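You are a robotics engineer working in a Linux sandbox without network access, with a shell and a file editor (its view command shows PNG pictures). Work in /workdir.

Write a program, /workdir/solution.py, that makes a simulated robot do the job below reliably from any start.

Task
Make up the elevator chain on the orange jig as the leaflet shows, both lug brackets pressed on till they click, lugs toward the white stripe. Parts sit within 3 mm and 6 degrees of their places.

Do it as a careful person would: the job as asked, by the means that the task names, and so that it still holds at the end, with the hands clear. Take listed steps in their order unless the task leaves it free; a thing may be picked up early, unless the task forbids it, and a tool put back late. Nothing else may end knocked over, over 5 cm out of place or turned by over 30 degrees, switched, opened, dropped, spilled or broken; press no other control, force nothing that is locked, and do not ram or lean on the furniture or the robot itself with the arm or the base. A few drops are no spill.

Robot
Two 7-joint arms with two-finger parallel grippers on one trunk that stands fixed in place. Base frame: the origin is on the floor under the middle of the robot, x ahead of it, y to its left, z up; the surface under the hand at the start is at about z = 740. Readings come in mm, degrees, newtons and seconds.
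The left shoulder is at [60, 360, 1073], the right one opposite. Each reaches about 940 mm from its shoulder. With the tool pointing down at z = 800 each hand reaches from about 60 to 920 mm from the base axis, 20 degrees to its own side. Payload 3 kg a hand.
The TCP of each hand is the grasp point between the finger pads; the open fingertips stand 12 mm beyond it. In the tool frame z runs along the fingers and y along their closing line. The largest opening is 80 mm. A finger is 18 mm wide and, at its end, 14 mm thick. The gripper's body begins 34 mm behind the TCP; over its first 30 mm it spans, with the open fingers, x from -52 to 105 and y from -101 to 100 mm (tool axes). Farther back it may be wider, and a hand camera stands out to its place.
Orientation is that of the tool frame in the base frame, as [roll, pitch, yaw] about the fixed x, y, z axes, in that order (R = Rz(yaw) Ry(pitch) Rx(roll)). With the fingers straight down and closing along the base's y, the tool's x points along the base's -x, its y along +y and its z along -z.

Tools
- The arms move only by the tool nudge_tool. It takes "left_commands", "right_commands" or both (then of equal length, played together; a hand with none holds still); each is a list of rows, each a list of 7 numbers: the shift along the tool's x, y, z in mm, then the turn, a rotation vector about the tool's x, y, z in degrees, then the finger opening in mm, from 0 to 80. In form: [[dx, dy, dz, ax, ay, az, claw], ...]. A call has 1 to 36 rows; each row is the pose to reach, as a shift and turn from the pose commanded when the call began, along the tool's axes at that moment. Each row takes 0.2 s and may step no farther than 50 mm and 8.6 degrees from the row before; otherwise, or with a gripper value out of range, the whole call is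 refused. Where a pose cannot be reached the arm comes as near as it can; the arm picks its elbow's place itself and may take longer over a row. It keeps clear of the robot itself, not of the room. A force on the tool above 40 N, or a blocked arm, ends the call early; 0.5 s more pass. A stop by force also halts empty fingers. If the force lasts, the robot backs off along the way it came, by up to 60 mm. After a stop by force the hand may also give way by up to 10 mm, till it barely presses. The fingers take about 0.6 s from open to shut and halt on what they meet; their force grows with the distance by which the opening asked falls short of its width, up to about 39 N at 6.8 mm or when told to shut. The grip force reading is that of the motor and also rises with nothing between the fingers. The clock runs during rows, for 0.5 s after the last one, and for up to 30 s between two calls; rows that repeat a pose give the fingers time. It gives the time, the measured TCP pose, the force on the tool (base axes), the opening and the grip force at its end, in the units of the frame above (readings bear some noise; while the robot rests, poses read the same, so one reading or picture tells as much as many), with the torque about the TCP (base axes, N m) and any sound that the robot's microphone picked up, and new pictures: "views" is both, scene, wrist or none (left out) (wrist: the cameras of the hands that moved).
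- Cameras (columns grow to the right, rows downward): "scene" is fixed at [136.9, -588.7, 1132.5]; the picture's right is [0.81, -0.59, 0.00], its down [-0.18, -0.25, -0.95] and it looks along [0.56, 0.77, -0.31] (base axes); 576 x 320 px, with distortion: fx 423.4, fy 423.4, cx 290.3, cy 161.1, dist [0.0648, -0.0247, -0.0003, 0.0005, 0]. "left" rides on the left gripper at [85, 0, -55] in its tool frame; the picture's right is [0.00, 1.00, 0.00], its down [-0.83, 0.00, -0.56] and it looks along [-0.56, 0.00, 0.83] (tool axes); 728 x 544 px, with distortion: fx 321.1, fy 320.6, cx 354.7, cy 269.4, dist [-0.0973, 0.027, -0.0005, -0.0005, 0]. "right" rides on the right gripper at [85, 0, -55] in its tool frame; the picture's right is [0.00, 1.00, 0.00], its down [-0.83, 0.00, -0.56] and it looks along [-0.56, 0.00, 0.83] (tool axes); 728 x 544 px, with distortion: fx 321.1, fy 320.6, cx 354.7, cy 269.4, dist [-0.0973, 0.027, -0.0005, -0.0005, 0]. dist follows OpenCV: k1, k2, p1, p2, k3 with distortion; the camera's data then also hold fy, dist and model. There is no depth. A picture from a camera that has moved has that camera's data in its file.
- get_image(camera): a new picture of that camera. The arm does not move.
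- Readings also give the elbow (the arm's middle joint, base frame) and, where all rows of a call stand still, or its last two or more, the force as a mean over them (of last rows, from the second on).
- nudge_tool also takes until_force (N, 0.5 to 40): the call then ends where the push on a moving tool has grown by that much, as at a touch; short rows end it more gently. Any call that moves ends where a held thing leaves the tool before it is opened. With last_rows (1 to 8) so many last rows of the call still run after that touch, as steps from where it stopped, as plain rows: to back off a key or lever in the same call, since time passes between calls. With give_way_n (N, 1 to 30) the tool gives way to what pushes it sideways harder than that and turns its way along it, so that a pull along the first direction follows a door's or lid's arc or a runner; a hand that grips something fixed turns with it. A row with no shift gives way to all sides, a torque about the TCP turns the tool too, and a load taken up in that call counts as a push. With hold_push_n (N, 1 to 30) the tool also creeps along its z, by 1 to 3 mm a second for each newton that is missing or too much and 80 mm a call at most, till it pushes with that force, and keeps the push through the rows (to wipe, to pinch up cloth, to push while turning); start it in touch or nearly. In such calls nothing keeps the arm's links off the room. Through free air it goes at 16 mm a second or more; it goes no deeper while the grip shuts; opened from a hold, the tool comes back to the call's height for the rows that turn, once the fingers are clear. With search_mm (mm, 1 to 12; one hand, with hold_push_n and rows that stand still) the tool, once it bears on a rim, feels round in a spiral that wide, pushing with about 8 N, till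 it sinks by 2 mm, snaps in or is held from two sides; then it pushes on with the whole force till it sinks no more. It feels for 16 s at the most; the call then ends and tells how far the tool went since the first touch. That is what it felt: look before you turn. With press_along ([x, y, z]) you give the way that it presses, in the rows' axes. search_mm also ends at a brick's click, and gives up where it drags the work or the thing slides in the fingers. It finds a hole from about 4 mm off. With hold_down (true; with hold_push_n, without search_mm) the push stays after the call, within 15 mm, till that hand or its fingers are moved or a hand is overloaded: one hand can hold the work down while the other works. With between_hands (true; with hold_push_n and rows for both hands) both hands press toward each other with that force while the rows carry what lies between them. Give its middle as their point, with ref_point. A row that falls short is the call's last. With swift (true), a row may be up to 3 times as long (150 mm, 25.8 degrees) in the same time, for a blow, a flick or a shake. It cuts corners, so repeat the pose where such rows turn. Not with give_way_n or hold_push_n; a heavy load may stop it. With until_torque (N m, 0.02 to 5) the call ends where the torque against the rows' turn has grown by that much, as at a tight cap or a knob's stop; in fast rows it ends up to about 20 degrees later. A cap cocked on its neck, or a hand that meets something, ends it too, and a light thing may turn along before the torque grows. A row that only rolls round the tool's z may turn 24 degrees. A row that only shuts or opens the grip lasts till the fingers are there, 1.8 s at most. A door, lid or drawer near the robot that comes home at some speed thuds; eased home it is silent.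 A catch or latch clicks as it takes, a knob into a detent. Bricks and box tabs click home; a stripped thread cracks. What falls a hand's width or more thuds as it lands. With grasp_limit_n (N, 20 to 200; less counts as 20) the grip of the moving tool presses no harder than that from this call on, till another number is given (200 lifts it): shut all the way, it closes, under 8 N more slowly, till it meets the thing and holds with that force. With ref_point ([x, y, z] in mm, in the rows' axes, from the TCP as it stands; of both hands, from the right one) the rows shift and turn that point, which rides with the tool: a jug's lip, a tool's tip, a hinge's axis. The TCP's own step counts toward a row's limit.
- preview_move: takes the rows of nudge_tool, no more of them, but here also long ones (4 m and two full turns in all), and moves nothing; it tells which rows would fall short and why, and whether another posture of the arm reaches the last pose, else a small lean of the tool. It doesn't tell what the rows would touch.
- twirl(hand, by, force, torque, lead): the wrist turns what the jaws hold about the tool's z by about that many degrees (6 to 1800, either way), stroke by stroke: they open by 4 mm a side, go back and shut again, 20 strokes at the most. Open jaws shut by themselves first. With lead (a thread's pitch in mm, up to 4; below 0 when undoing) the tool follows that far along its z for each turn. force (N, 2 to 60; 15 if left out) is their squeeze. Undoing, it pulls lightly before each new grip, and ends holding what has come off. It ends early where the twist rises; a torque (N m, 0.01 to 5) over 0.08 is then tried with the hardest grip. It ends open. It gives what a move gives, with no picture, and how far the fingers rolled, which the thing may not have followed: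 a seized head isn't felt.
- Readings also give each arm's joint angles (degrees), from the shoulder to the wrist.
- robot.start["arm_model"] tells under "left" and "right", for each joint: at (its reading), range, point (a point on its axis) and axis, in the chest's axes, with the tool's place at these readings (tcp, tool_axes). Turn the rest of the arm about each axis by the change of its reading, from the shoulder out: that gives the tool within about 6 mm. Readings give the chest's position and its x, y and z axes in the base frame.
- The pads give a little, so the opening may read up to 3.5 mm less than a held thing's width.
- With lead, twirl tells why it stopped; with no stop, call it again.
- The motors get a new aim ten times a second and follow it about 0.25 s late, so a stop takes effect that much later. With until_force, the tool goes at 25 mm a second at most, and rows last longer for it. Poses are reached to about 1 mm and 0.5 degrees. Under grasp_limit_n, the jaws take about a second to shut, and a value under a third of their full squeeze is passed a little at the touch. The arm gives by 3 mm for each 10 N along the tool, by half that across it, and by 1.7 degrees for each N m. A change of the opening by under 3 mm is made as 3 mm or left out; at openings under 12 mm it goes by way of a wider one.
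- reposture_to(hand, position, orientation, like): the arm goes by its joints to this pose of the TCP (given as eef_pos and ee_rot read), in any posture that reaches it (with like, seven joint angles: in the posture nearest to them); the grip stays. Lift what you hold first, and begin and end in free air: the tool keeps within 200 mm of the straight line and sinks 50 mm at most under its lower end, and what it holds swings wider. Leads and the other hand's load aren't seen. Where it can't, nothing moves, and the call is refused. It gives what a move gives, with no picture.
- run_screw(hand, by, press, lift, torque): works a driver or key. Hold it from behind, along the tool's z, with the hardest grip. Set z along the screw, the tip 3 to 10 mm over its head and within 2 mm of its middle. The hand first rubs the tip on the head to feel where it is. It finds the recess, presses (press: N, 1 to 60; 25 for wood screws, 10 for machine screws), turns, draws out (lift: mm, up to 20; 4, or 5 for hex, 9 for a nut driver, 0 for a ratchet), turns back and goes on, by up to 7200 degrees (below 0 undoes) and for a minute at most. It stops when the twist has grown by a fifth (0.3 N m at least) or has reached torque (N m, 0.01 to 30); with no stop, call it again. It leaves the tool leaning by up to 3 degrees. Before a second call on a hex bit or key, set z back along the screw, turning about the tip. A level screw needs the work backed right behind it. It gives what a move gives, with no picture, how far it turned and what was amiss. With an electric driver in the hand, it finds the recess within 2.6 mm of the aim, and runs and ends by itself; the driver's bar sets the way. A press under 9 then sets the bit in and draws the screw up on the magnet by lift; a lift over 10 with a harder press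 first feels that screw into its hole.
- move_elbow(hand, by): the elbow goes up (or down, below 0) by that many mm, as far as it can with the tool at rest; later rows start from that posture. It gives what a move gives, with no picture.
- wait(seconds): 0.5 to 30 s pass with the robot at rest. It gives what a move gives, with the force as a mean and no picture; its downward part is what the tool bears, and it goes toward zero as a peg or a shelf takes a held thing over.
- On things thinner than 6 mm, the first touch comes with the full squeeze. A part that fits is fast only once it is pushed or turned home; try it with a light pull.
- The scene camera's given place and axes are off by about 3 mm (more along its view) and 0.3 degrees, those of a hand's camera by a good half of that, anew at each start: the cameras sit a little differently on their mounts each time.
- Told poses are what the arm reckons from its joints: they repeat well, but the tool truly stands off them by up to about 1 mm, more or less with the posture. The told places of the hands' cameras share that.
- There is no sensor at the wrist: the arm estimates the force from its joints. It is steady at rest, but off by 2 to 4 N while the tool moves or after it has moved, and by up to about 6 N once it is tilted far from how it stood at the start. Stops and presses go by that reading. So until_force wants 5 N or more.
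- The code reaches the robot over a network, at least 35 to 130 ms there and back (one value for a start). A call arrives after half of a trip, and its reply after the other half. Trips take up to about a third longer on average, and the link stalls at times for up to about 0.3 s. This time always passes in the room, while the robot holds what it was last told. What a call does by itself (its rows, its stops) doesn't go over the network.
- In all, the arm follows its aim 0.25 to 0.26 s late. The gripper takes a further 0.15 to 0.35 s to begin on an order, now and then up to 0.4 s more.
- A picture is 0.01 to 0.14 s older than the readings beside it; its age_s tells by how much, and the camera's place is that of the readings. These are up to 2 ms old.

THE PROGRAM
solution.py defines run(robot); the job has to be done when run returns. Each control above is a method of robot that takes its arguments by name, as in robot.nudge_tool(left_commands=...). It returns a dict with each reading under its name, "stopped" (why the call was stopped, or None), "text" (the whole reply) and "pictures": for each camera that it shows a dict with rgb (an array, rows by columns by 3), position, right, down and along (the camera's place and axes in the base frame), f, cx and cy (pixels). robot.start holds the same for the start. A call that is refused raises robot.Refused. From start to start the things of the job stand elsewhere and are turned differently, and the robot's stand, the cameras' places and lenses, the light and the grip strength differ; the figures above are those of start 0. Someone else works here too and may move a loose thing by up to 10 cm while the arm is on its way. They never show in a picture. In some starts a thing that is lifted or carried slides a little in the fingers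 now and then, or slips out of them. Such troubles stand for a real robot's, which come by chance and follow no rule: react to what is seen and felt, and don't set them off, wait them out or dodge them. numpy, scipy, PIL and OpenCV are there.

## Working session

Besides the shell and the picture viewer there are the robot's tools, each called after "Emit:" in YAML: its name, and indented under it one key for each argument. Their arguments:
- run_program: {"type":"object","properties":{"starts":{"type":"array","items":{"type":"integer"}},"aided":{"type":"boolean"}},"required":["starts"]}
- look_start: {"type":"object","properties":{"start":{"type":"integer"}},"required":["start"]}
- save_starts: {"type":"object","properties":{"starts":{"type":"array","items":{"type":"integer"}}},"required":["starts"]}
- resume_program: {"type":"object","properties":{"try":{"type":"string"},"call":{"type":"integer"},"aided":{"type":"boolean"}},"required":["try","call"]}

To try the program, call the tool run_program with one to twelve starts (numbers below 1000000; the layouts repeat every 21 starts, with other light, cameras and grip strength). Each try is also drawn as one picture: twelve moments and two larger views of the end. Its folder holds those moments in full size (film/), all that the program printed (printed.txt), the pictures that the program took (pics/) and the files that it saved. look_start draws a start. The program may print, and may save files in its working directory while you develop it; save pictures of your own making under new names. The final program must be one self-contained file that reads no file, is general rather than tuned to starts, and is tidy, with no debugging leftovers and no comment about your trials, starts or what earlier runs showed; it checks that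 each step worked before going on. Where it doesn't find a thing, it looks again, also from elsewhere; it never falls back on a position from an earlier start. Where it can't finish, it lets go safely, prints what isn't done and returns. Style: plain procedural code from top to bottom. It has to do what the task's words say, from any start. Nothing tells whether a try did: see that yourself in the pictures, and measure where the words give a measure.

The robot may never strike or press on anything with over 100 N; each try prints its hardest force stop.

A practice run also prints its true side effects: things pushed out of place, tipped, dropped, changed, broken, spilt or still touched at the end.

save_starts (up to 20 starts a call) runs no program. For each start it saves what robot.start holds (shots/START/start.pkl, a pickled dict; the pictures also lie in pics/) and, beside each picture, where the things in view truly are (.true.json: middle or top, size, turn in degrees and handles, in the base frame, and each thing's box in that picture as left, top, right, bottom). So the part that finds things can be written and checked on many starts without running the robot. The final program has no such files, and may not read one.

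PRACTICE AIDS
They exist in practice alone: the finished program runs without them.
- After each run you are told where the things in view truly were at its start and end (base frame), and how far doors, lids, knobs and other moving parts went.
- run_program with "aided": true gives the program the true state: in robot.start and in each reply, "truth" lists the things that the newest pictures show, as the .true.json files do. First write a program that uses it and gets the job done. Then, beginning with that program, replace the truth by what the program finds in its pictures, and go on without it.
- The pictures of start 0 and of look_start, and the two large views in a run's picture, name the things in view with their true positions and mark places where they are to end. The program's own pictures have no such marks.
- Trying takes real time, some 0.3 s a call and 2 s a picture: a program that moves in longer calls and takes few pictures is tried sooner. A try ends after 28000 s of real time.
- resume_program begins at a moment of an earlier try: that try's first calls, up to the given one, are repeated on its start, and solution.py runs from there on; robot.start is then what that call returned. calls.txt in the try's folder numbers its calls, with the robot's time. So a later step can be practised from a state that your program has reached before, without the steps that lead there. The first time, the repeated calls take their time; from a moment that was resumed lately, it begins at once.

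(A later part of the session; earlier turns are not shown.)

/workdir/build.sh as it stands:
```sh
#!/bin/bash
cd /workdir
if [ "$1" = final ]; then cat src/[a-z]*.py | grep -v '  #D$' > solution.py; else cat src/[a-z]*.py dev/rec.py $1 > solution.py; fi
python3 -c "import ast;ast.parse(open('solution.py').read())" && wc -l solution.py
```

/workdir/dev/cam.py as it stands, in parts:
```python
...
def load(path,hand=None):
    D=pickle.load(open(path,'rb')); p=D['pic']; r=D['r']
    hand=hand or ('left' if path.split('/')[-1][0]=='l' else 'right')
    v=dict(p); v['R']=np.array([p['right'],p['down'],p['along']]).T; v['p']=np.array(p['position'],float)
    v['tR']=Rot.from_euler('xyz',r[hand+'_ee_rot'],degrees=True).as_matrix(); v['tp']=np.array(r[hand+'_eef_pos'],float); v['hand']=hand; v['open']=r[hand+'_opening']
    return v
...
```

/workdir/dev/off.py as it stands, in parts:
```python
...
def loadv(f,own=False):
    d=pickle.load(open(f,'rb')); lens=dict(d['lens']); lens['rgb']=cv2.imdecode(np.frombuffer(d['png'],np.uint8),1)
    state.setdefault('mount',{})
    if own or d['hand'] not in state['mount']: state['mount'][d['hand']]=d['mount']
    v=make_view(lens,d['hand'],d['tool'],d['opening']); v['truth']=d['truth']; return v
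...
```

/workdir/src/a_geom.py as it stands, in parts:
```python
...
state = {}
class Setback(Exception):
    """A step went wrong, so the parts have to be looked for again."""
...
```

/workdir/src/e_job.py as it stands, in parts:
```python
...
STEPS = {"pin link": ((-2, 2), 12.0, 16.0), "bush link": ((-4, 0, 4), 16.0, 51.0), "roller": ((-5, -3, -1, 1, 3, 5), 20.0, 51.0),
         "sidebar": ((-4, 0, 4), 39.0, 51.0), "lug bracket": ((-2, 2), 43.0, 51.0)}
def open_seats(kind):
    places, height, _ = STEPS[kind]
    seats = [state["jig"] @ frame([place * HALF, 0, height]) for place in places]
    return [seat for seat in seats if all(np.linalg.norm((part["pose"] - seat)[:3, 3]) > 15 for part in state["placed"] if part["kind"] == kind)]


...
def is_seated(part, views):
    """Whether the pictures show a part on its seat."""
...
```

```bash
cd /workdir && cat > dev/t_seat.py <<'EOF'
exec(open('/workdir/dev/off.py').read())
res=[]
def log(*a): res.append(a)
for r in sys.argv[1:]:
    L=[l.split() for l in open(f'runs/{r}/log.txt')]
    ts=[int(w[0]) for w in L if w[1]=='survey'][1:]
    done=set()
    for t in ts:
        ks=[int(w[2]) for w in L if w[1]=='view' and int(w[0])<=t][-9:]
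        d=pickle.load(open(f'runs/{r}/v{ks[-1]:03d}.pkl','rb'))
        if len(d['placed']) in done: continue
        done.add(len(d['placed']))
        V=[loadv(f'runs/{r}/v{k:03d}.pkl',True) for k in ks]
        state.update(placed=d['placed'],loose=d['loose'],jig=d['jig'])
        kind=[k for k in STEPS if open_seats(k)][0]; res.clear()
        for s in open_seats(kind): is_seated(dict(kind=kind,pose=s),V)
        e=[(float(a[2]),round(float(a[4]),1)) for a in res]; res.clear()
        for p in d['placed'][-2:]: is_seated(p,V)
        print(r,t,'EMPTY',kind,e,'FULL',[(a[1][:3],float(a[2]),round(float(a[4]),1)) for a in res],flush=True)
EOF
export OMP_NUM_THREADS=1; (python3 dev/t_seat.py 009_start{0,1,10,11,12,13} > /tmp/a.txt & python3 dev/t_seat.py 009_start{15,3,4,5,8,9} > /tmp/b.txt; wait); cat /tmp/a.txt /tmp/b.txt
```

```text
009_start1 331 EMPTY bush link [(0.22, 3.1), (0.17, 3.1)] FULL [('pin', 0.75, 0.7), ('bus', 0.77, 0.9)]
009_start1 609 EMPTY bush link [(0.18, 5.8)] FULL [('bus', 0.77, 1.4), ('bus', 0.78, 2.4)]
009_start10 651 EMPTY lug bracket [(0.34, 3.5), (0.32, 2.8)] FULL [('sid', 0.71, 0.6), ('sid', 0.74, 1.1)]
009_start11 353 EMPTY roller [(0.76, 1.4), (0.31, 1.6), (0.31, 2.5), (0.32, 3.4), (0.31, 3.9)] FULL [('bus', 0.73, 0.6), ('rol', 0.76, 0.4)]
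009_start13 317 EMPTY bush link [(0.21, 5.4)] FULL [('bus', 0.76, 0.8), ('bus', 0.71, 0.3)]
009_start13 650 EMPTY roller [(0.29, 3.4), (0.26, 3.6)] FULL [('rol', 0.7, 0.8), ('rol', 0.72, 1.4)]
009_start15 515 EMPTY roller [(0.28, 2.4)] FULL [('rol', 0.73, 0.7), ('rol', 0.77, 0.8)]
009_start15 611 EMPTY sidebar [(0.28, 1.0), (0.32, 0.3), (0.3, 3.6)] FULL [('rol', 0.7, 1.3), ('rol', 0.67, 0.4)]
009_start3 221 EMPTY bush link [(0.24, 2.7), (0.26, 2.2), (0.23, 5.2)] FULL [('pin', 0.71, 0.9), ('pin', 0.76, 1.7)]
009_start3 426 EMPTY roller [(0.26, 0.8), (0.34, 3.5), (0.31, 2.8), (0.29, 1.9), (0.29, 2.8)] FULL [('bus', 0.76, 0.4), ('rol', 0.75, 0.8)]
009_start4 234 EMPTY bush link [(0.2, 4.4), (0.26, 4.3), (0.26, 4.9)] FULL [('pin', 0.74, 0.5), ('pin', 0.78, 0.5)]
009_start4 502 EMPTY bush link [(0.26, 4.8)] FULL [('bus', 0.79, 1.2), ('bus', 0.79, 0.7)]
009_start5 202 EMPTY bush link [(0.2, 4.8), (0.22, 3.4), (0.2, 5.7)] FULL [('pin', 0.67, 0.5), ('pin', 0.72, 0.7)]
009_start5 319 EMPTY bush link [(0.22, 3.5), (0.21, 5.3)] FULL [('pin', 0.72, 0.7), ('bus', 0.76, 0.9)]
009_start8 457 EMPTY roller [(0.78, 0.5), (0.28, 1.5), (0.3, 2.6), (0.3, 2.9), (0.26, 3.4)] FULL [('bus', 0.72, 0.8), ('rol', 0.73, 1.1)]
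009_start9 137 EMPTY pin link [(0.18, 1.3), (0.2, 2.2)] FULL []
009_start9 362 EMPTY pin link [(0.18, 2.4)] FULL [('pin', 0.7, 1.0)]
009_start9 466 EMPTY bush link [(0.24, 8.1), (0.23, 7.2), (0.16, 4.1)] FULL [('pin', 0.68, 0.8), ('pin', 0.69, 0.8)]
009_start9 624 EMPTY bush link [(0.15, 6.3)] FULL [('bus', 0.74, 0.6), ('bus', 0.73, 0.7)]
```

```bash
cd /workdir && cat > dev/drop.py <<'EOF'

# ---- dev: practise recovery by letting go of parts on the way
_command=command; _pick=pick; _drop={'left':None,'n':0,'rng':None}
DROP_P,DROP_MAX=0.25,4
def pick(robot,part,plan):
    if _drop['rng'] is None: _drop['rng']=np.random.default_rng(int(abs(robot.start['left_eef_pos'][0]*10+robot.start['right_eef_pos'][1]*1000)))
    _drop['left']=None
    _pick(robot,part,plan)
    if _drop['n']<DROP_MAX and _drop['rng'].random()<DROP_P: _drop['left']=int(_drop['rng'].integers(4,42))
def command(robot,hand,rows,**options):
    if state['held'] and _drop['left'] is not None and not options:
        if _drop['left']<len(rows):
            k=_drop['left']; _drop['left']=None; _drop['n']+=1
            rows=[r if i<k else r[:6]+[min(80,state['held']['width']+7)] for i,r in enumerate(rows[:k+3])]; rows+= [rows[-1]]*2
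            kind=state['held']['part']['kind']; state['held']=None
            _command(robot,hand,rows[:36]); _command(robot,hand,[[0,0,0,0,0,0,0]])
            raise Setback('PRACTICE DROP '+kind)
        _drop['left']-=len(rows)
    return _command(robot,hand,rows,**options)
EOF
./build.sh dev/drop.py
```

```text
1506 solution.py
```

Emit:
run_program:
  starts: [21,22,23,25,27,28,29,30,32,34,36,38]
  aided: true

```text
start 21: the program ran to its end; ended at 1138 s after 532 calls; force stops 0; side effects: none; picture: runs/011_start21/film.png
truly, at the start (base frame, mm): pin link middle [816.0, 469.0, 764.0], turned 0.0 degrees; pin link middle [855.0, 215.0, 773.0], turned -41.0 degrees; bush link middle [571.0, 362.0, 768.0], turned -128.0 degrees; inner sidebar middle [704.0, -180.0, 768.0], turned -90.0 degrees; bush link middle [698.0, 462.0, 765.0], turned -49.0 degrees; inner sidebar middle [648.0, -180.0, 768.0], turned -90.0 degrees; bush link middle [544.0, 38.0, 754.0], turned 93.0 degrees; inner sidebar middle [690.0, -50.0, 768.0], turned -90.0 degrees; chain roller middle [855.0, 94.0, 763.0], turned 143.0 degrees; chain roller middle [551.0, 185.0, 757.0], turned 102.0 degrees; chain roller middle [699.0, 249.0, 763.0], turned -61.0 degrees; chain roller middle [845.0, -40.0, 763.0], turned 95.0 degrees; chain roller middle [554.0, -118.0, 758.0], turned 103.0 degrees; chain roller middle [602.0, -35.0, 763.0], turned 119.0 degrees; lug bracket middle [825.0, -180.0, 781.0], turned -90.0 degrees; lug bracket middle [763.0, -180.0, 781.0], turned -90.0 degrees
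truly, at the end (base frame, mm): pin link middle [771.0, 153.0, 785.0], turned -90.0 degrees; pin link middle [770.0, 26.0, 785.0], turned -89.0 degrees; bush link middle [770.0, 89.0, 784.0], turned -92.0 degrees; inner sidebar middle [777.0, -60.0, 799.0], turned -90.0 degrees; inner sidebar middle [770.0, 90.0, 795.0], turned -92.0 degrees; bush link middle [770.0, -37.0, 784.0], turned 90.0 degrees; inner sidebar middle [771.0, 217.0, 795.0], turned -90.0 degrees; chain roller middle [771.0, 121.0, 783.0], turned -156.0 degrees; chain roller middle [770.0, 185.0, 783.0], turned 42.0 degrees; chain roller middle [771.0, -5.0, 783.0], turned 96.0 degrees; chain roller middle [770.0, -69.0, 783.0], turned 17.0 degrees; chain roller middle [769.0, 57.0, 783.0], turned -165.0 degrees; lug bracket middle [825.0, -180.0, 781.0], turned -90.0 degrees; lug bracket middle [763.0, -180.0, 781.0], turned -90.0 degrees
Not done: no sidebar was found where a hand can take it. Parts not yet on the jig: {'pin link': 0, 'bush link': 0, 'roller': 0, 'sidebar': 1, 'lug bracket': 2}

start 22: the program ran to its end; ended at 854 s after 343 calls; force stops 0; side effects: none; picture: runs/011_start22/film.png
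truly, at the start (base frame, mm): pin link middle [576.0, 269.0, 773.0], turned 43.0 degrees; pin link middle [763.0, 210.0, 773.0], turned -90.0 degrees; bush link middle [883.0, 31.0, 765.0], turned -115.0 degrees; inner sidebar middle [704.0, -330.0, 768.0], turned -90.0 degrees; bush link middle [706.0, 299.0, 768.0], turned 5.0 degrees; inner sidebar middle [648.0, -330.0, 768.0], turned -90.0 degrees; bush link middle [568.0, 42.0, 768.0], turned -93.0 degrees; inner sidebar middle [690.0, -200.0, 768.0], turned -90.0 degrees; chain roller middle [858.0, 238.0, 763.0], turned 139.0 degrees; chain roller middle [545.0, -143.0, 756.0], turned 115.0 degrees; chain roller middle [634.0, 69.0, 763.0], turned -105.0 degrees; chain roller middle [849.0, -113.0, 763.0], turned -32.0 degrees; chain roller middle [620.0, -165.0, 763.0], turned -90.0 degrees; chain roller middle [569.0, -247.0, 763.0], turned -177.0 degrees; lug bracket middle [825.0, -330.0, 781.0], turned -90.0 degrees; lug bracket middle [763.0, -330.0, 781.0], turned -90.0 degrees
truly, at the end (base frame, mm): pin link middle [771.0, 3.0, 785.0], turned 90.0 degrees; pin link middle [771.0, -124.0, 785.0], turned 90.0 degrees; bush link middle [771.0, -61.0, 784.0], turned 90.0 degrees; inner sidebar middle [704.0, -330.0, 768.0], turned -90.0 degrees; bush link middle [771.0, 67.0, 784.0], turned -90.0 degrees; inner sidebar middle [648.0, -330.0, 768.0], turned -90.0 degrees; bush link middle [710.0, -186.0, 769.0], turned -82.0 degrees; inner sidebar middle [689.0, -201.0, 768.0], turned -87.0 degrees; chain roller middle [858.0, 238.0, 763.0], turned 139.0 degrees; chain roller middle [545.0, -143.0, 756.0], turned 115.0 degrees; chain roller middle [634.0, 69.0, 763.0], turned -105.0 degrees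; chain roller middle [849.0, -113.0, 763.0], turned -32.0 degrees; chain roller middle [620.0, -165.0, 763.0], turned -90.0 degrees; chain roller middle [569.0, -247.0, 763.0], turned -177.0 degrees; lug bracket middle [825.0, -330.0, 781.0], turned -90.0 degrees; lug bracket middle [763.0, -330.0, 781.0], turned -90.0 degrees
Not done: no bush link was found where a hand can take it. Parts not yet on the jig: {'pin link': 0, 'bush link': 1, 'roller': 6, 'sidebar': 3, 'lug bracket': 2}

start 23: the program ran to its end; ended at 1508 s after 606 calls; force stops 0; side effects: none; picture: runs/011_start23/film.png
truly, at the start (base frame, mm): pin link middle [860.0, 385.0, 773.0], turned 42.0 degrees; pin link middle [763.0, 310.0, 773.0], turned -90.0 degrees; bush link middle [704.0, 310.0, 768.0], turned -90.0 degrees; inner sidebar middle [704.0, -230.0, 768.0], turned -90.0 degrees; bush link middle [622.0, 392.0, 768.0], turned -13.0 degrees; inner sidebar middle [648.0, -230.0, 768.0], turned -90.0 degrees; bush link middle [847.0, 285.0, 768.0], turned -179.0 degrees; inner sidebar middle [690.0, -100.0, 768.0], turned -90.0 degrees; chain roller middle [588.0, 230.0, 763.0], turned 178.0 degrees; chain roller middle [595.0, 293.0, 763.0], turned 88.0 degrees; chain roller middle [844.0, 211.0, 763.0], turned -38.0 degrees; chain roller middle [840.0, 111.0, 763.0], turned 10.0 degrees; chain roller middle [566.0, -253.0, 763.0], turned -99.0 degrees; chain roller middle [553.0, 150.0, 758.0], turned 72.0 degrees; lug bracket middle [825.0, -230.0, 781.0], turned -90.0 degrees; lug bracket middle [763.0, -230.0, 781.0], turned -90.0 degrees
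truly, at the end (base frame, mm): pin link middle [770.0, 104.0, 785.0], turned 89.0 degrees; pin link middle [770.0, -24.0, 785.0], turned -91.0 degrees; bush link middle [771.0, 40.0, 784.0], turned -89.0 degrees; inner sidebar middle [770.0, -87.0, 795.0], turned -90.0 degrees; bush link middle [771.0, 167.0, 784.0], turned -89.0 degrees; inner sidebar middle [714.0, 39.0, 756.0], turned -88.0 degrees; bush link middle [770.0, -87.0, 784.0], turned 90.0 degrees; inner sidebar middle [771.0, 168.0, 795.0], turned -89.0 degrees; chain roller middle [770.0, -56.0, 783.0], turned 79.0 degrees; chain roller middle [771.0, 199.0, 783.0], turned -102.0 degrees; chain roller middle [771.0, 135.0, 783.0], turned -143.0 degrees; chain roller middle [772.0, 8.0, 783.0], turned 10.0 degrees; chain roller middle [770.0, -119.0, 783.0], turned 97.0 degrees; chain roller middle [771.0, 72.0, 783.0], turned -66.0 degrees; lug bracket middle [825.0, -230.0, 781.0], turned -90.0 degrees; lug bracket middle [763.0, -230.0, 781.0], turned -90.0 degrees
Not done: no sidebar was found where a hand can take it. Parts not yet on the jig: {'pin link': 0, 'bush link': 0, 'roller': 0, 'sidebar': 1, 'lug bracket': 2}

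start 25: the program ran to its end; ended at 1818 s after 943 calls; force stops 0; side effects: none; picture: runs/011_start25/film.png
truly, at the start (base frame, mm): pin link middle [825.0, 360.0, 773.0], turned -90.0 degrees; pin link middle [900.0, 410.0, 767.0], turned 122.0 degrees; bush link middle [698.0, 461.0, 764.0], turned 153.0 degrees; inner sidebar middle [704.0, -180.0, 768.0], turned -90.0 degrees; bush link middle [550.0, 314.0, 760.0], turned 90.0 degrees; inner sidebar middle [648.0, -180.0, 768.0], turned -90.0 degrees; bush link middle [863.0, 77.0, 768.0], turned -155.0 degrees; inner sidebar middle [690.0, -50.0, 768.0], turned -90.0 degrees; chain roller middle [683.0, 222.0, 763.0], turned -38.0 degrees; chain roller middle [553.0, 161.0, 758.0], turned -102.0 degrees; chain roller middle [548.0, 44.0, 756.0], turned 162.0 degrees; chain roller middle [856.0, 274.0, 763.0], turned 90.0 degrees; chain roller middle [627.0, -72.0, 763.0], turned 129.0 degrees; chain roller middle [593.0, -147.0, 763.0], turned 169.0 degrees; lug bracket middle [825.0, -180.0, 781.0], turned -90.0 degrees; lug bracket middle [763.0, -180.0, 781.0], turned -90.0 degrees
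truly, at the end (base frame, mm): pin link middle [769.0, 26.0, 785.0], turned 91.0 degrees; pin link middle [769.0, 153.0, 785.0], turned 90.0 degrees; bush link middle [770.0, 217.0, 784.0], turned 89.0 degrees; inner sidebar middle [769.0, 89.0, 795.0], turned -90.0 degrees; bush link middle [769.0, 89.0, 784.0], turned -90.0 degrees; inner sidebar middle [770.0, -37.0, 795.0], turned -90.0 degrees; bush link middle [770.0, -38.0, 784.0], turned -90.0 degrees; inner sidebar middle [769.0, 217.0, 795.0], turned -91.0 degrees; chain roller middle [769.0, 185.0, 783.0], turned 78.0 degrees; chain roller middle [769.0, 121.0, 783.0], turned 165.0 degrees; chain roller middle [769.0, 58.0, 783.0], turned 15.0 degrees; chain roller middle [770.0, 248.0, 783.0], turned 152.0 degrees; chain roller middle [770.0, -6.0, 783.0], turned -123.0 degrees; chain roller middle [771.0, -70.0, 783.0], turned 75.0 degrees; lug bracket middle [769.0, 153.0, 813.0], turned -90.0 degrees; lug bracket middle [769.0, 26.0, 813.0], turned -89.0 degrees
Not done: the arm did not get to its place. Parts not yet on the jig: {'pin link': 0, 'bush link': 0, 'roller': 0, 'sidebar': 0, 'lug bracket': 0}

start 27: the program did not end by itself; ended at 76 s after 38 calls; force stops 0; side effects: none; picture: runs/011_start27/film.png
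truly, at the start (base frame, mm): pin link middle [874.0, 202.0, 773.0], turned -136.0 degrees; pin link middle [898.0, 362.0, 759.0], turned 98.0 degrees; bush link middle [704.0, 410.0, 768.0], turned -90.0 degrees; inner sidebar middle [704.0, -130.0, 768.0], turned -90.0 degrees; bush link middle [652.0, 410.0, 768.0], turned -90.0 degrees; inner sidebar middle [648.0, -130.0, 768.0], turned -90.0 degrees; bush link middle [642.0, 279.0, 768.0], turned -118.0 degrees; inner sidebar middle [690.0, 0.0, 768.0], turned -90.0 degrees; chain roller middle [579.0, 401.0, 763.0], turned 11.0 degrees; chain roller middle [834.0, 494.0, 763.0], turned -141.0 degrees; chain roller middle [555.0, 312.0, 758.0], turned 102.0 degrees; chain roller middle [549.0, 137.0, 757.0], turned -112.0 degrees; chain roller middle [566.0, -93.0, 763.0], turned -113.0 degrees; chain roller middle [595.0, -204.0, 763.0], turned -163.0 degrees; lug bracket middle [825.0, -130.0, 781.0], turned -90.0 degrees; lug bracket middle [763.0, -130.0, 781.0], turned -90.0 degrees
truly, at the end (base frame, mm): pin link middle [874.0, 202.0, 773.0], turned -136.0 degrees; pin link middle [898.0, 362.0, 759.0], turned 98.0 degrees; bush link middle [704.0, 410.0, 768.0], turned -90.0 degrees; inner sidebar middle [704.0, -130.0, 768.0], turned -90.0 degrees; bush link middle [652.0, 410.0, 768.0], turned -90.0 degrees; inner sidebar middle [648.0, -130.0, 768.0], turned -90.0 degrees; bush link middle [642.0, 279.0, 768.0], turned -118.0 degrees; inner sidebar middle [690.0, 0.0, 768.0], turned -90.0 degrees; chain roller middle [579.0, 401.0, 763.0], turned 11.0 degrees; chain roller middle [834.0, 494.0, 763.0], turned -141.0 degrees; chain roller middle [555.0, 312.0, 758.0], turned 102.0 degrees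; chain roller middle [549.0, 137.0, 757.0], turned -112.0 degrees; chain roller middle [566.0, -93.0, 763.0], turned -113.0 degrees; chain roller middle [595.0, -204.0, 763.0], turned -163.0 degrees; lug bracket middle [825.0, -130.0, 781.0], turned -90.0 degrees; lug bracket middle [763.0, -130.0, 781.0], turned -90.0 degrees

start 28: the program ran to its end; ended at 1342 s after 604 calls; force stops 0; side effects: none; picture: runs/011_start28/film.png
truly, at the start (base frame, mm): pin link middle [857.0, 269.0, 773.0], turned -133.0 degrees; pin link middle [572.0, 360.0, 773.0], turned -50.0 degrees; bush link middle [735.0, 397.0, 768.0], turned 28.0 degrees; inner sidebar middle [704.0, -230.0, 768.0], turned -90.0 degrees; bush link middle [544.0, 198.0, 754.0], turned 87.0 degrees; inner sidebar middle [648.0, -230.0, 768.0], turned -90.0 degrees; bush link middle [855.0, 84.0, 768.0], turned -74.0 degrees; inner sidebar middle [690.0, -100.0, 768.0], turned -90.0 degrees; chain roller middle [642.0, 180.0, 763.0], turned -47.0 degrees; chain roller middle [860.0, -7.0, 763.0], turned -45.0 degrees; chain roller middle [553.0, -103.0, 758.0], turned -60.0 degrees; chain roller middle [547.0, 29.0, 756.0], turned -127.0 degrees; chain roller middle [588.0, -204.0, 763.0], turned 28.0 degrees; chain roller middle [620.0, -135.0, 763.0], turned -90.0 degrees; lug bracket middle [825.0, -230.0, 781.0], turned -90.0 degrees; lug bracket middle [763.0, -230.0, 781.0], turned -90.0 degrees
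truly, at the end (base frame, mm): pin link middle [770.0, 103.0, 785.0], turned -91.0 degrees; pin link middle [770.0, -24.0, 785.0], turned 91.0 degrees; bush link middle [771.0, 167.0, 784.0], turned 91.0 degrees; inner sidebar middle [687.0, -183.0, 763.0], turned -92.0 degrees; bush link middle [770.0, 40.0, 784.0], turned -91.0 degrees; inner sidebar middle [648.0, -230.0, 768.0], turned -90.0 degrees; bush link middle [770.0, -88.0, 784.0], turned -90.0 degrees; inner sidebar middle [771.0, 167.0, 795.0], turned -89.0 degrees; chain roller middle [770.0, 72.0, 783.0], turned -60.0 degrees; chain roller middle [770.0, 8.0, 783.0], turned 113.0 degrees; chain roller middle [772.0, 135.0, 783.0], turned 139.0 degrees; chain roller middle [770.0, -119.0, 783.0], turned 144.0 degrees; chain roller middle [770.0, -56.0, 783.0], turned -12.0 degrees; lug bracket middle [825.0, -230.0, 781.0], turned -90.0 degrees; lug bracket middle [763.0, -230.0, 781.0], turned -90.0 degrees
Not done: no sidebar was found where a hand can take it. Parts not yet on the jig: {'pin link': 0, 'bush link': 0, 'roller': 0, 'sidebar': 2, 'lug bracket': 2}

start 29: the program ran to its end; ended at 1838 s after 763 calls; force stops 0; side effects: none; picture: runs/011_start29/film.png
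truly, at the start (base frame, mm): pin link middle [864.0, 324.0, 773.0], turned 15.0 degrees; pin link middle [862.0, 137.0, 773.0], turned 6.0 degrees; bush link middle [727.0, 348.0, 768.0], turned -146.0 degrees; inner sidebar middle [704.0, -280.0, 768.0], turned -90.0 degrees; bush link middle [652.0, 260.0, 768.0], turned -90.0 degrees; inner sidebar middle [648.0, -280.0, 768.0], turned -90.0 degrees; bush link middle [550.0, 291.0, 760.0], turned 90.0 degrees; inner sidebar middle [690.0, -150.0, 768.0], turned -90.0 degrees; chain roller middle [556.0, 18.0, 759.0], turned -78.0 degrees; chain roller middle [542.0, 95.0, 749.0], turned -53.0 degrees; chain roller middle [557.0, -174.0, 759.0], turned -18.0 degrees; chain roller middle [865.0, 44.0, 763.0], turned -84.0 degrees; chain roller middle [840.0, -135.0, 763.0], turned -49.0 degrees; chain roller middle [549.0, -264.0, 757.0], turned -140.0 degrees; lug bracket middle [825.0, -280.0, 781.0], turned -90.0 degrees; lug bracket middle [763.0, -280.0, 781.0], turned -90.0 degrees
truly, at the end (base frame, mm): pin link middle [769.0, 55.0, 785.0], turned 90.0 degrees; pin link middle [769.0, -73.0, 785.0], turned -90.0 degrees; bush link middle [769.0, 118.0, 784.0], turned -91.0 degrees; inner sidebar middle [770.0, -136.0, 795.0], turned -90.0 degrees; bush link middle [769.0, -9.0, 784.0], turned 90.0 degrees; inner sidebar middle [769.0, -9.0, 795.0], turned -90.0 degrees; bush link middle [770.0, -137.0, 784.0], turned -90.0 degrees; inner sidebar middle [769.0, 118.0, 795.0], turned -91.0 degrees; chain roller middle [768.0, 23.0, 783.0], turned 119.0 degrees; chain roller middle [769.0, 150.0, 783.0], turned -6.0 degrees; chain roller middle [770.0, -105.0, 783.0], turned 136.0 degrees; chain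 roller middle [769.0, 87.0, 783.0], turned -59.0 degrees; chain roller middle [769.0, -41.0, 783.0], turned 29.0 degrees; chain roller middle [770.0, -168.0, 783.0], turned 172.0 degrees; lug bracket middle [769.0, -73.0, 813.0], turned -90.0 degrees; lug bracket middle [769.0, 55.0, 813.0], turned -90.0 degrees
Not done: the arm did not get to its place. Parts not yet on the jig: {'pin link': 0, 'bush link': 0, 'roller': 0, 'sidebar': 0, 'lug bracket': 0}

start 30: the program ran to its end; ended at 821 s after 326 calls; force stops 0; side effects: none; picture: runs/011_start30/film.png
truly, at the start (base frame, mm): pin link middle [816.0, 244.0, 773.0], turned -91.0 degrees; pin link middle [894.0, 182.0, 768.0], turned 56.0 degrees; bush link middle [854.0, 50.0, 768.0], turned -111.0 degrees; inner sidebar middle [704.0, -330.0, 768.0], turned -90.0 degrees; bush link middle [667.0, 295.0, 768.0], turned -158.0 degrees; inner sidebar middle [648.0, -330.0, 768.0], turned -90.0 degrees; bush link middle [690.0, 80.0, 768.0], turned -90.0 degrees; inner sidebar middle [690.0, -200.0, 768.0], turned -90.0 degrees; chain roller middle [620.0, 91.0, 763.0], turned 4.0 degrees; chain roller middle [578.0, 259.0, 763.0], turned 166.0 degrees; chain roller middle [542.0, -207.0, 749.0], turned 7.0 degrees; chain roller middle [582.0, -276.0, 763.0], turned -165.0 degrees; chain roller middle [549.0, -49.0, 757.0], turned 104.0 degrees; chain roller middle [553.0, 63.0, 758.0], turned -123.0 degrees; lug bracket middle [825.0, -330.0, 781.0], turned -90.0 degrees; lug bracket middle [763.0, -330.0, 781.0], turned -90.0 degrees
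truly, at the end (base frame, mm): pin link middle [770.0, 3.0, 785.0], turned -90.0 degrees; pin link middle [771.0, -124.0, 785.0], turned -90.0 degrees; bush link middle [722.0, -157.0, 769.0], turned -81.0 degrees; inner sidebar middle [704.0, -330.0, 768.0], turned -90.0 degrees; bush link middle [770.0, 67.0, 784.0], turned -90.0 degrees; inner sidebar middle [648.0, -330.0, 768.0], turned -90.0 degrees; bush link middle [771.0, -61.0, 784.0], turned -90.0 degrees; inner sidebar middle [690.0, -200.0, 768.0], turned -90.0 degrees; chain roller middle [620.0, 91.0, 763.0], turned 4.0 degrees; chain roller middle [578.0, 259.0, 763.0], turned 166.0 degrees; chain roller middle [542.0, -207.0, 749.0], turned 7.0 degrees; chain roller middle [582.0, -276.0, 763.0], turned -165.0 degrees; chain roller middle [549.0, -49.0, 757.0], turned 104.0 degrees; chain roller middle [553.0, 63.0, 758.0], turned -123.0 degrees; lug bracket middle [825.0, -330.0, 781.0], turned -90.0 degrees; lug bracket middle [763.0, -330.0, 781.0], turned -90.0 degrees
Not done: a bush link lies on the jig where no hand can take it. Parts not yet on the jig: {'pin link': 0, 'bush link': 1, 'roller': 6, 'sidebar': 3, 'lug bracket': 2}

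start 32: the program ran to its end; ended at 886 s after 447 calls; force stops 0; side effects: none; picture: runs/011_start32/film.png
truly, at the start (base frame, mm): pin link middle [825.0, 410.0, 773.0], turned -90.0 degrees; pin link middle [763.0, 410.0, 773.0], turned -90.0 degrees; bush link middle [813.0, 512.0, 764.0], turned 154.0 degrees; inner sidebar middle [704.0, -130.0, 768.0], turned -90.0 degrees; bush link middle [890.0, 296.0, 764.0], turned -52.0 degrees; inner sidebar middle [648.0, -130.0, 768.0], turned -90.0 degrees; bush link middle [690.0, 280.0, 768.0], turned -90.0 degrees; inner sidebar middle [690.0, 0.0, 768.0], turned -90.0 degrees; chain roller middle [588.0, 378.0, 763.0], turned 169.0 degrees; chain roller middle [621.0, 29.0, 763.0], turned 179.0 degrees; chain roller middle [544.0, 285.0, 749.0], turned 50.0 degrees; chain roller middle [885.0, 120.0, 758.0], turned 9.0 degrees; chain roller middle [557.0, 105.0, 760.0], turned 110.0 degrees; chain roller middle [839.0, -218.0, 763.0], turned 69.0 degrees; lug bracket middle [825.0, -130.0, 781.0], turned -90.0 degrees; lug bracket middle [763.0, -130.0, 781.0], turned -90.0 degrees
truly, at the end (base frame, mm): pin link middle [771.0, 203.0, 785.0], turned -90.0 degrees; pin link middle [770.0, 77.0, 785.0], turned -91.0 degrees; inner sidebar middle [704.0, -130.0, 768.0], turned -90.0 degrees; bush link middle [770.0, 140.0, 784.0], turned -91.0 degrees; inner sidebar middle [648.0, -130.0, 768.0], turned -90.0 degrees; bush link middle [770.0, 13.0, 784.0], turned -90.0 degrees; inner sidebar middle [690.0, 0.0, 768.0], turned -90.0 degrees; chain roller middle [770.0, 299.0, 783.0], turned -74.0 degrees; chain roller middle [770.0, 45.0, 783.0], turned -131.0 degrees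; chain roller middle [946.0, 124.0, 749.0], turned 19.0 degrees; chain roller middle [770.0, 109.0, 783.0], turned 176.0 degrees; chain roller middle [741.0, -74.0, 763.0], turned -132.0 degrees; lug bracket middle [825.0, -130.0, 781.0], turned -90.0 degrees; lug bracket middle [763.0, -131.0, 781.0], turned -92.0 degrees
Not done: no roller was found where a hand can take it. Parts not yet on the jig: {'pin link': 0, 'bush link': 0, 'roller': 2, 'sidebar': 3, 'lug bracket': 2}

start 34: the program ran to its end; ended at 1177 s after 657 calls; force stops 0; side effects: none; picture: runs/011_start34/film.png
truly, at the start (base frame, mm): pin link middle [854.0, 266.0, 773.0], turned -138.0 degrees; pin link middle [844.0, 373.0, 773.0], turned 3.0 degrees; bush link middle [704.0, 310.0, 768.0], turned -90.0 degrees; inner sidebar middle [704.0, -230.0, 768.0], turned -90.0 degrees; bush link middle [637.0, 415.0, 760.0], turned 0.0 degrees; inner sidebar middle [648.0, -230.0, 768.0], turned -90.0 degrees; bush link middle [690.0, 180.0, 768.0], turned -90.0 degrees; inner sidebar middle [690.0, -100.0, 768.0], turned -90.0 degrees; chain roller middle [620.0, 215.0, 763.0], turned -90.0 degrees; chain roller middle [547.0, 290.0, 756.0], turned 62.0 degrees; chain roller middle [550.0, 153.0, 757.0], turned -130.0 degrees; chain roller middle [863.0, -14.0, 763.0], turned 166.0 degrees; chain roller middle [545.0, 19.0, 756.0], turned 2.0 degrees; chain roller middle [594.0, -270.0, 763.0], turned -69.0 degrees; lug bracket middle [825.0, -230.0, 781.0], turned -90.0 degrees; lug bracket middle [763.0, -230.0, 781.0], turned -90.0 degrees
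truly, at the end (base frame, mm): pin link middle [769.0, -24.0, 785.0], turned -91.0 degrees; pin link middle [769.0, 104.0, 785.0], turned 90.0 degrees; bush link middle [769.0, 40.0, 784.0], turned -90.0 degrees; inner sidebar middle [768.0, 40.0, 795.0], turned -90.0 degrees; bush link middle [769.0, 167.0, 784.0], turned -91.0 degrees; inner sidebar middle [768.0, -88.0, 795.0], turned -89.0 degrees; bush link middle [769.0, -87.0, 784.0], turned -89.0 degrees; inner sidebar middle [769.0, 167.0, 795.0], turned -92.0 degrees; chain roller middle [768.0, 136.0, 783.0], turned 27.0 degrees; chain roller middle [768.0, 72.0, 783.0], turned 77.0 degrees; chain roller middle [768.0, -56.0, 783.0], turned 103.0 degrees; chain roller middle [768.0, 8.0, 783.0], turned 39.0 degrees; chain roller middle [769.0, -119.0, 783.0], turned 51.0 degrees; lug bracket middle [769.0, -24.0, 813.0], turned -90.0 degrees; lug bracket middle [769.0, 104.0, 813.0], turned -90.0 degrees
Not done: the arm did not get to its place. Parts not yet on the jig: {'pin link': 0, 'bush link': 0, 'roller': 0, 'sidebar': 0, 'lug bracket': 0}

start 36: the program ran to its end; ended at 1424 s after 766 calls; force stops 0; side effects: none; picture: runs/011_start36/film.png
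truly, at the start (base frame, mm): pin link middle [846.0, 486.0, 773.0], turned 99.0 degrees; pin link middle [763.0, 410.0, 773.0], turned -90.0 degrees; bush link middle [582.0, 386.0, 768.0], turned 59.0 degrees; inner sidebar middle [704.0, -130.0, 768.0], turned -90.0 degrees; bush link middle [828.0, 254.0, 768.0], turned 90.0 degrees; inner sidebar middle [648.0, -130.0, 768.0], turned -90.0 degrees; bush link middle [657.0, 492.0, 768.0], turned -12.0 degrees; inner sidebar middle [690.0, 0.0, 768.0], turned -90.0 degrees; chain roller middle [895.0, 235.0, 749.0], turned -110.0 degrees; chain roller middle [592.0, 264.0, 763.0], turned -123.0 degrees; chain roller middle [850.0, 400.0, 763.0], turned -78.0 degrees; chain roller middle [886.0, 107.0, 758.0], turned -16.0 degrees; chain roller middle [544.0, 186.0, 749.0], turned 174.0 degrees; chain roller middle [572.0, -60.0, 763.0], turned -60.0 degrees; lug bracket middle [825.0, -130.0, 781.0], turned -90.0 degrees; lug bracket middle [763.0, -130.0, 781.0], turned -90.0 degrees
truly, at the end (base frame, mm): pin link middle [769.0, 203.0, 785.0], turned 90.0 degrees; pin link middle [769.0, 75.0, 785.0], turned -90.0 degrees; bush link middle [770.0, 12.0, 784.0], turned 90.0 degrees; inner sidebar middle [769.0, 139.0, 795.0], turned -89.0 degrees; bush link middle [769.0, 139.0, 784.0], turned 90.0 degrees; inner sidebar middle [769.0, 13.0, 795.0], turned -89.0 degrees; bush link middle [769.0, 266.0, 784.0], turned -91.0 degrees; inner sidebar middle [769.0, 266.0, 795.0], turned -91.0 degrees; chain roller middle [769.0, 171.0, 783.0], turned -59.0 degrees; chain roller middle [769.0, 234.0, 783.0], turned -3.0 degrees; chain roller middle [770.0, 298.0, 783.0], turned 134.0 degrees; chain roller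 middle [769.0, 44.0, 783.0], turned 150.0 degrees; chain roller middle [770.0, 108.0, 783.0], turned 7.0 degrees; chain roller middle [770.0, -20.0, 783.0], turned -46.0 degrees; lug bracket middle [769.0, 75.0, 813.0], turned -90.0 degrees; lug bracket middle [769.0, 203.0, 813.0], turned -90.0 degrees
Not done: the arm did not get to its place. Parts not yet on the jig: {'pin link': 0, 'bush link': 0, 'roller': 0, 'sidebar': 0, 'lug bracket': 0}

start 38: the program ran to its end; ended at 1688 s after 739 calls; force stops 0; side effects: none; picture: runs/011_start38/film.png
truly, at the start (base frame, mm): pin link middle [850.0, 369.0, 773.0], turned 106.0 degrees; pin link middle [872.0, 170.0, 773.0], turned -19.0 degrees; bush link middle [546.0, 230.0, 754.0], turned -90.0 degrees; inner sidebar middle [704.0, -230.0, 768.0], turned -90.0 degrees; bush link middle [592.0, 372.0, 768.0], turned -90.0 degrees; inner sidebar middle [648.0, -230.0, 768.0], turned -90.0 degrees; bush link middle [856.0, 33.0, 768.0], turned -48.0 degrees; inner sidebar middle [690.0, -100.0, 768.0], turned -90.0 degrees; chain roller middle [615.0, 204.0, 763.0], turned -11.0 degrees; chain roller middle [620.0, 145.0, 763.0], turned -90.0 degrees; chain roller middle [555.0, 25.0, 758.0], turned 52.0 degrees; chain roller middle [597.0, -225.0, 763.0], turned 176.0 degrees; chain roller middle [545.0, 108.0, 756.0], turned 64.0 degrees; chain roller middle [638.0, -99.0, 763.0], turned 2.0 degrees; lug bracket middle [825.0, -230.0, 781.0], turned -90.0 degrees; lug bracket middle [763.0, -230.0, 781.0], turned -90.0 degrees
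truly, at the end (base frame, mm): pin link middle [769.0, 103.0, 785.0], turned 90.0 degrees; pin link middle [769.0, -24.0, 785.0], turned 91.0 degrees; bush link middle [769.0, 166.0, 784.0], turned 90.0 degrees; inner sidebar middle [768.0, 39.0, 795.0], turned -90.0 degrees; bush link middle [770.0, -88.0, 784.0], turned -90.0 degrees; inner sidebar middle [770.0, -88.0, 795.0], turned -90.0 degrees; bush link middle [768.0, 39.0, 784.0], turned -90.0 degrees; inner sidebar middle [768.0, 167.0, 795.0], turned -90.0 degrees; chain roller middle [769.0, 198.0, 783.0], turned 107.0 degrees; chain roller middle [768.0, 135.0, 783.0], turned 109.0 degrees; chain roller middle [769.0, 7.0, 783.0], turned -163.0 degrees; chain roller middle [770.0, -119.0, 783.0], turned 15.0 degrees; chain roller middle [768.0, 71.0, 783.0], turned -147.0 degrees; chain roller middle [770.0, -56.0, 783.0], turned 142.0 degrees; lug bracket middle [769.0, 103.0, 813.0], turned -90.0 degrees; lug bracket middle [769.0, -24.0, 813.0], turned -89.0 degrees
Not done: the arm did not get to its place. Parts not yet on the jig: {'pin link': 0, 'bush link': 0, 'roller': 0, 'sidebar': 0, 'lug bracket': 0}
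```

```bash
cd /workdir; tail -15 runs/011_start27/printed.txt; tail -5 runs/011_start27/log.txt | cut -c1-600; echo; grep -v -E "^[0-9]+ (view|bearer|CHECK|stop .* touch)" runs/011_start34/log.txt | tail -32 | cut -c1-250
```

```text
65 view 13
68 view 14
72 view 15
76 view 16
76 jig [769.66 139.39 753.97] y-89.9 t0.0 0.78

803 TEXT heard: snap
803 push 30 {} [781.4 -25.  817.1] [-1.2, 0.08, 27.33]
803 left 0.2 clicks 1
826 push 30 {} [766.3 115.7 813.3] [2.15, -0.79, 27.16]
826 pressed -11 0.77 0.27 clicks 1
829 SETBACK the arm did not get to its place [766.1  93.7 826.9]
864 survey []
882 push 30 {} [767.5 115.6 813.5] [1.38, 1.9, 28.4]
882 pressed -11 0.57 0.47 clicks 1
886 SETBACK the arm did not get to its place [766.5  94.  828.3]
920 survey []
938 push 30 {} [767.  115.1 813.8] [3.28, -0.81, 27.06]
938 pressed -11 0.87 0.77 clicks 1
942 SETBACK the arm did not get to its place [765.9  94.  827.5]
976 survey []
994 push 30 {} [767.5 115.5 813.5] [5.05, -0.69, 26.67]
994 pressed -11 0.57 0.47 clicks 1
998 SETBACK the arm did not get to its place [765.6  93.8 827.5]
1033 survey []
1051 push 30 {} [767.4 115.8 813.5] [1.32, -0.32, 28.37]
1051 pressed -11 0.57 0.47 clicks 1
1054 SETBACK the arm did not get to its place [766.4  94.1 828. ]
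1077 reposture left [-22. -16.  12. 147.   5.  49. -13.]
1091 survey []
1096 reposture right [-25. -16.  16. 147.   6.  49. -14.]
1110 push 30 {} [767.  115.3 813.4] [2.8, -1.09, 26.98]
1110 pressed -11 0.57 0.37 clicks 1
1114 SETBACK the arm did not get to its place [766.3  93.8 827.3]
1149 survey []
1166 push 30 {} [767.8 116.2 813.6] [3.63, 0.5, 26.8]
1166 pressed -11 0.67 0.57 clicks 1
1169 SETBACK the arm did not get to its place [765.8  94.2 826.6]
```

```bash
cd /workdir && for s in 21 22 23 25 28 29 30 32 34 36 38; do echo "== $s"; grep -E "SETBACK|no plan" runs/011_start$s/log.txt | cut -c1-110 | awk '{k=$0; sub(/^[0-9]+ /,"",k); sub(/\[.*/,"",k); if(k==p){n++}else{if(n)print "   (+"n")"; n=0; print}; p=k}' | head -14; done
```

```text
== 21
238 SETBACK PRACTICE DROP bush link [745.  -84.2 842.6]
354 SETBACK PRACTICE DROP roller [699.1 248.6 819.4]
570 SETBACK a roller slipped out of the fingers [ 551.5 -119.   819.1]
725 SETBACK a sidebar slipped out of the fingers [787.6 -42.1 837.5]
765 no plan sidebar [706.04 457.71 764.72] y0.0 t70.3
765 SETBACK no sidebar was found where a hand can take it [ 774.2 -399.5  940.5]
833 SETBACK a sidebar lies on the jig where no hand can take it [ 775.3 -399.5  940.4]
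900 no plan sidebar [736.01 456.92 762.71] y2.0 t70.3
900 SETBACK no sidebar was found where a hand can take it [ 775.7 -399.9  939.4]
968 no plan sidebar [702.93 457.77 764.99] y-0.0 t70.4
968 SETBACK no sidebar was found where a hand can take it [ 775.  -400.5  939.7]
1035 no plan sidebar [700.87 457.85 763.29] y176.2 t69.4
1035 SETBACK no sidebar was found where a hand can take it [ 776.1 -399.5  939.8]
1104 no plan sidebar [701.81 458.02 764.36] y175.9 t69.4
== 22
250 SETBACK PRACTICE DROP bush link [743.8 -60.9 837.3]
   (+1)
483 no plan bush link [ 702.88 -186.51  781.37] y98.3 t151.1
483 SETBACK no bush link was found where a hand can take it [ 774.6 -400.2  940. ]
550 no plan bush link [ 702.91 -186.38  781.03] y98.4 t150.4
550 SETBACK no bush link was found where a hand can take it [ 775.7 -399.7  940.4]
616 no plan bush link [ 703.02 -186.47  781.09] y98.4 t150.9
616 SETBACK no bush link was found where a hand can take it [ 774.7 -400.3  939.6]
685 no plan bush link [ 702.94 -186.49  781.08] y98.4 t150.5
685 SETBACK no bush link was found where a hand can take it [ 775.2 -399.6  939.6]
751 no plan bush link [ 703.06 -186.56  781.01] y98.4 t150.3
751 SETBACK no bush link was found where a hand can take it [ 775.1 -400.2  939.8]
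818 no plan bush link [ 702.86 -186.62  781.21] y98.3 t150.7
818 SETBACK no bush link was found where a hand can take it [ 775.7 -399.4  939.5]
== 23
92 SETBACK a pin link slipped out of the fingers [852.5 385.2 826.6]
377 SETBACK PRACTICE DROP roller [690.4 223.8 831.6]
   (+1)
900 SETBACK a sidebar slipped out of the fingers [626.6 -62.2 811.4]
1004 SETBACK PRACTICE DROP sidebar [744.7  38.7 838.2]
1048 no plan sidebar [713.99  38.97 754.  ] y92.2 t0.0
   (+1)
1107 SETBACK no sidebar was found where a hand can take it [769.5 -88.2 845.1]
1158 no plan sidebar [713.96  38.81 754.  ] y92.5 t0.0
1158 SETBACK no sidebar was found where a hand can take it [ 775.4 -399.7  940.1]
1226 no plan sidebar [714.15  38.59 754.  ] y92.5 t0.0
1226 SETBACK no sidebar was found where a hand can take it [ 774.6 -400.4  939.8]
1288 no plan sidebar [714.15  38.44 754.  ] y92.4 t0.0
1288 SETBACK no sidebar was found where a hand can take it [ 774.7 -399.6  940.1]
== 25
204 SETBACK a pin link does not sit on its seat [749.8 188.9 822.4]
312 SETBACK PRACTICE DROP bush link [710.3 394.6 830.3]
   (+1)
719 SETBACK PRACTICE DROP roller [682.1 -59.7 834.1]
884 SETBACK the fingers did not get hold of a sidebar [692.1 -51.3 778. ]
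   (+4)
1283 SETBACK PRACTICE DROP sidebar [771.2  89.8 820.6]
1479 SETBACK the arm did not get to its place [767.  142.3 829.2]
== 28
123 SETBACK PRACTICE DROP pin link [771.1  78.  814.4]
   (+1)
460 SETBACK PRACTICE DROP bush link [696.8  87.  839.9]
704 SETBACK PRACTICE DROP roller [769.2   7.9 821.9]
933 SETBACK a sidebar slipped out of the fingers [ 669.9 -137.7  810.3]
971 no plan sidebar [ 687.67 -183.41  760.62] y88.2 t14.4
   (+1)
971 SETBACK no sidebar was found where a hand can take it [ 775.2 -400.5  939.9]
1038 no plan sidebar [ 687.64 -183.22  760.61] y88.2 t13.8
   (+1)
1038 SETBACK no sidebar was found where a hand can take it [ 774.6 -399.9  939.9]
1104 no plan sidebar [ 687.59 -183.14  760.64] y88.3 t13.7
   (+1)
1104 SETBACK no sidebar was found where a hand can take it [ 775.5 -399.5  940.2]
== 29
268 SETBACK PRACTICE DROP bush link [660.3 150.2 838.4]
475 SETBACK PRACTICE DROP roller [759.1 172.4 837.9]
583 SETBACK a roller slipped out of the fingers [764.9 241.3 820.8]
745 SETBACK PRACTICE DROP roller [749.3 100.8 840.6]
   (+1)
1426 SETBACK the arm did not get to its place [765.2  43.  826.5]
== 30
226 SETBACK a bush link slipped out of the fingers [723.8 131.4 833.8]
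   (+1)
446 SETBACK a bush link lies on the jig where no hand can take it [ 776.3 -399.5  939.4]
== 32
316 SETBACK a roller is not where it was seen [861.3 103.  811.4]
352 no plan roller [945.71 124.22 740.  ] y-1.2 t0.0
396 SETBACK PRACTICE DROP roller [792.  121.7 840.3]
430 no plan roller [945.78 124.05 740.  ] y-0.0 t0.0
   (+2)
524 SETBACK PRACTICE DROP roller [ 781.2 -138.8  830.7]
562 no plan roller [945.82 124.11 740.  ] y-0.2 t0.0
596 SETBACK PRACTICE DROP roller [763.5 -92.2 833.9]
637 no plan roller [945.61 124.4  740.  ] y-0.4 t0.0
   (+1)
637 SETBACK no roller was found where a hand can take it [ 775.5 -399.7  940. ]
685 no plan roller [945.81 124.23 740.  ] y-0.9 t0.0
717 SETBACK a roller does not sit in the fingers as it should [780.6   4.2 843.6]
766 no plan roller [945.67 124.11 740.  ] y-0.5 t0.0
== 34
414 SETBACK PRACTICE DROP roller [665.1   7.7 835.9]
829 SETBACK the arm did not get to its place [766.1  93.7 826.9]
== 36
156 SETBACK PRACTICE DROP pin link [768.7 109.6 838.3]
299 SETBACK a bush link slipped out of the fingers [657.  492.2 824.2]
372 SETBACK PRACTICE DROP bush link [710.1 357.  833.4]
   (+1)
942 SETBACK PRACTICE DROP lug bracket [710.3 126.4 838.8]
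1082 SETBACK the arm did not get to its place [766.8 192.3 828. ]
== 38
104 SETBACK PRACTICE DROP pin link [769.1 102.6 799.2]
   (+1)
399 SETBACK PRACTICE DROP bush link [770.4 166.4 820.8]
   (+1)
1287 SETBACK the arm did not get to its place [765.1  91.7 828.1]
```

```bash
cd /workdir && awk '$0 ~ /^ *(4[0-9][0-9])/' runs/011_start34/calls.txt | awk -F'[ :]+' '{print}' | grep -n -E " (82[0-9]|81[5-9])\.[0-9]" | cut -c1-400 | head -20; head -3 runs/011_start34/calls.txt | cut -c1-300; cat runs/011_start27/printed.txt | head; ls runs/011_start27
```

```text
62:461 818.1 s nudge_tool
63:462 818.9 s nudge_tool
64:463 821.4 s nudge_tool
65:464 825.6 s nudge_tool
66:465 827.4 s nudge_tool
67:466 828.2 s nudge_tool
68:467 829.0 s nudge_tool
1 3.5 s nudge_tool
2 8.0 s nudge_tool
3 8.1 s get_image
calls.txt
film
film.png
log.txt
pics
printed.txt
solution.py
v000.pkl
v001.pkl
v002.pkl
v003.pkl
v004.pkl
v005.pkl
v006.pkl
v007.pkl
v008.pkl
v009.pkl
v010.pkl
v011.pkl
v012.pkl
v013.pkl
v014.pkl
v015.pkl
v016.pkl
```

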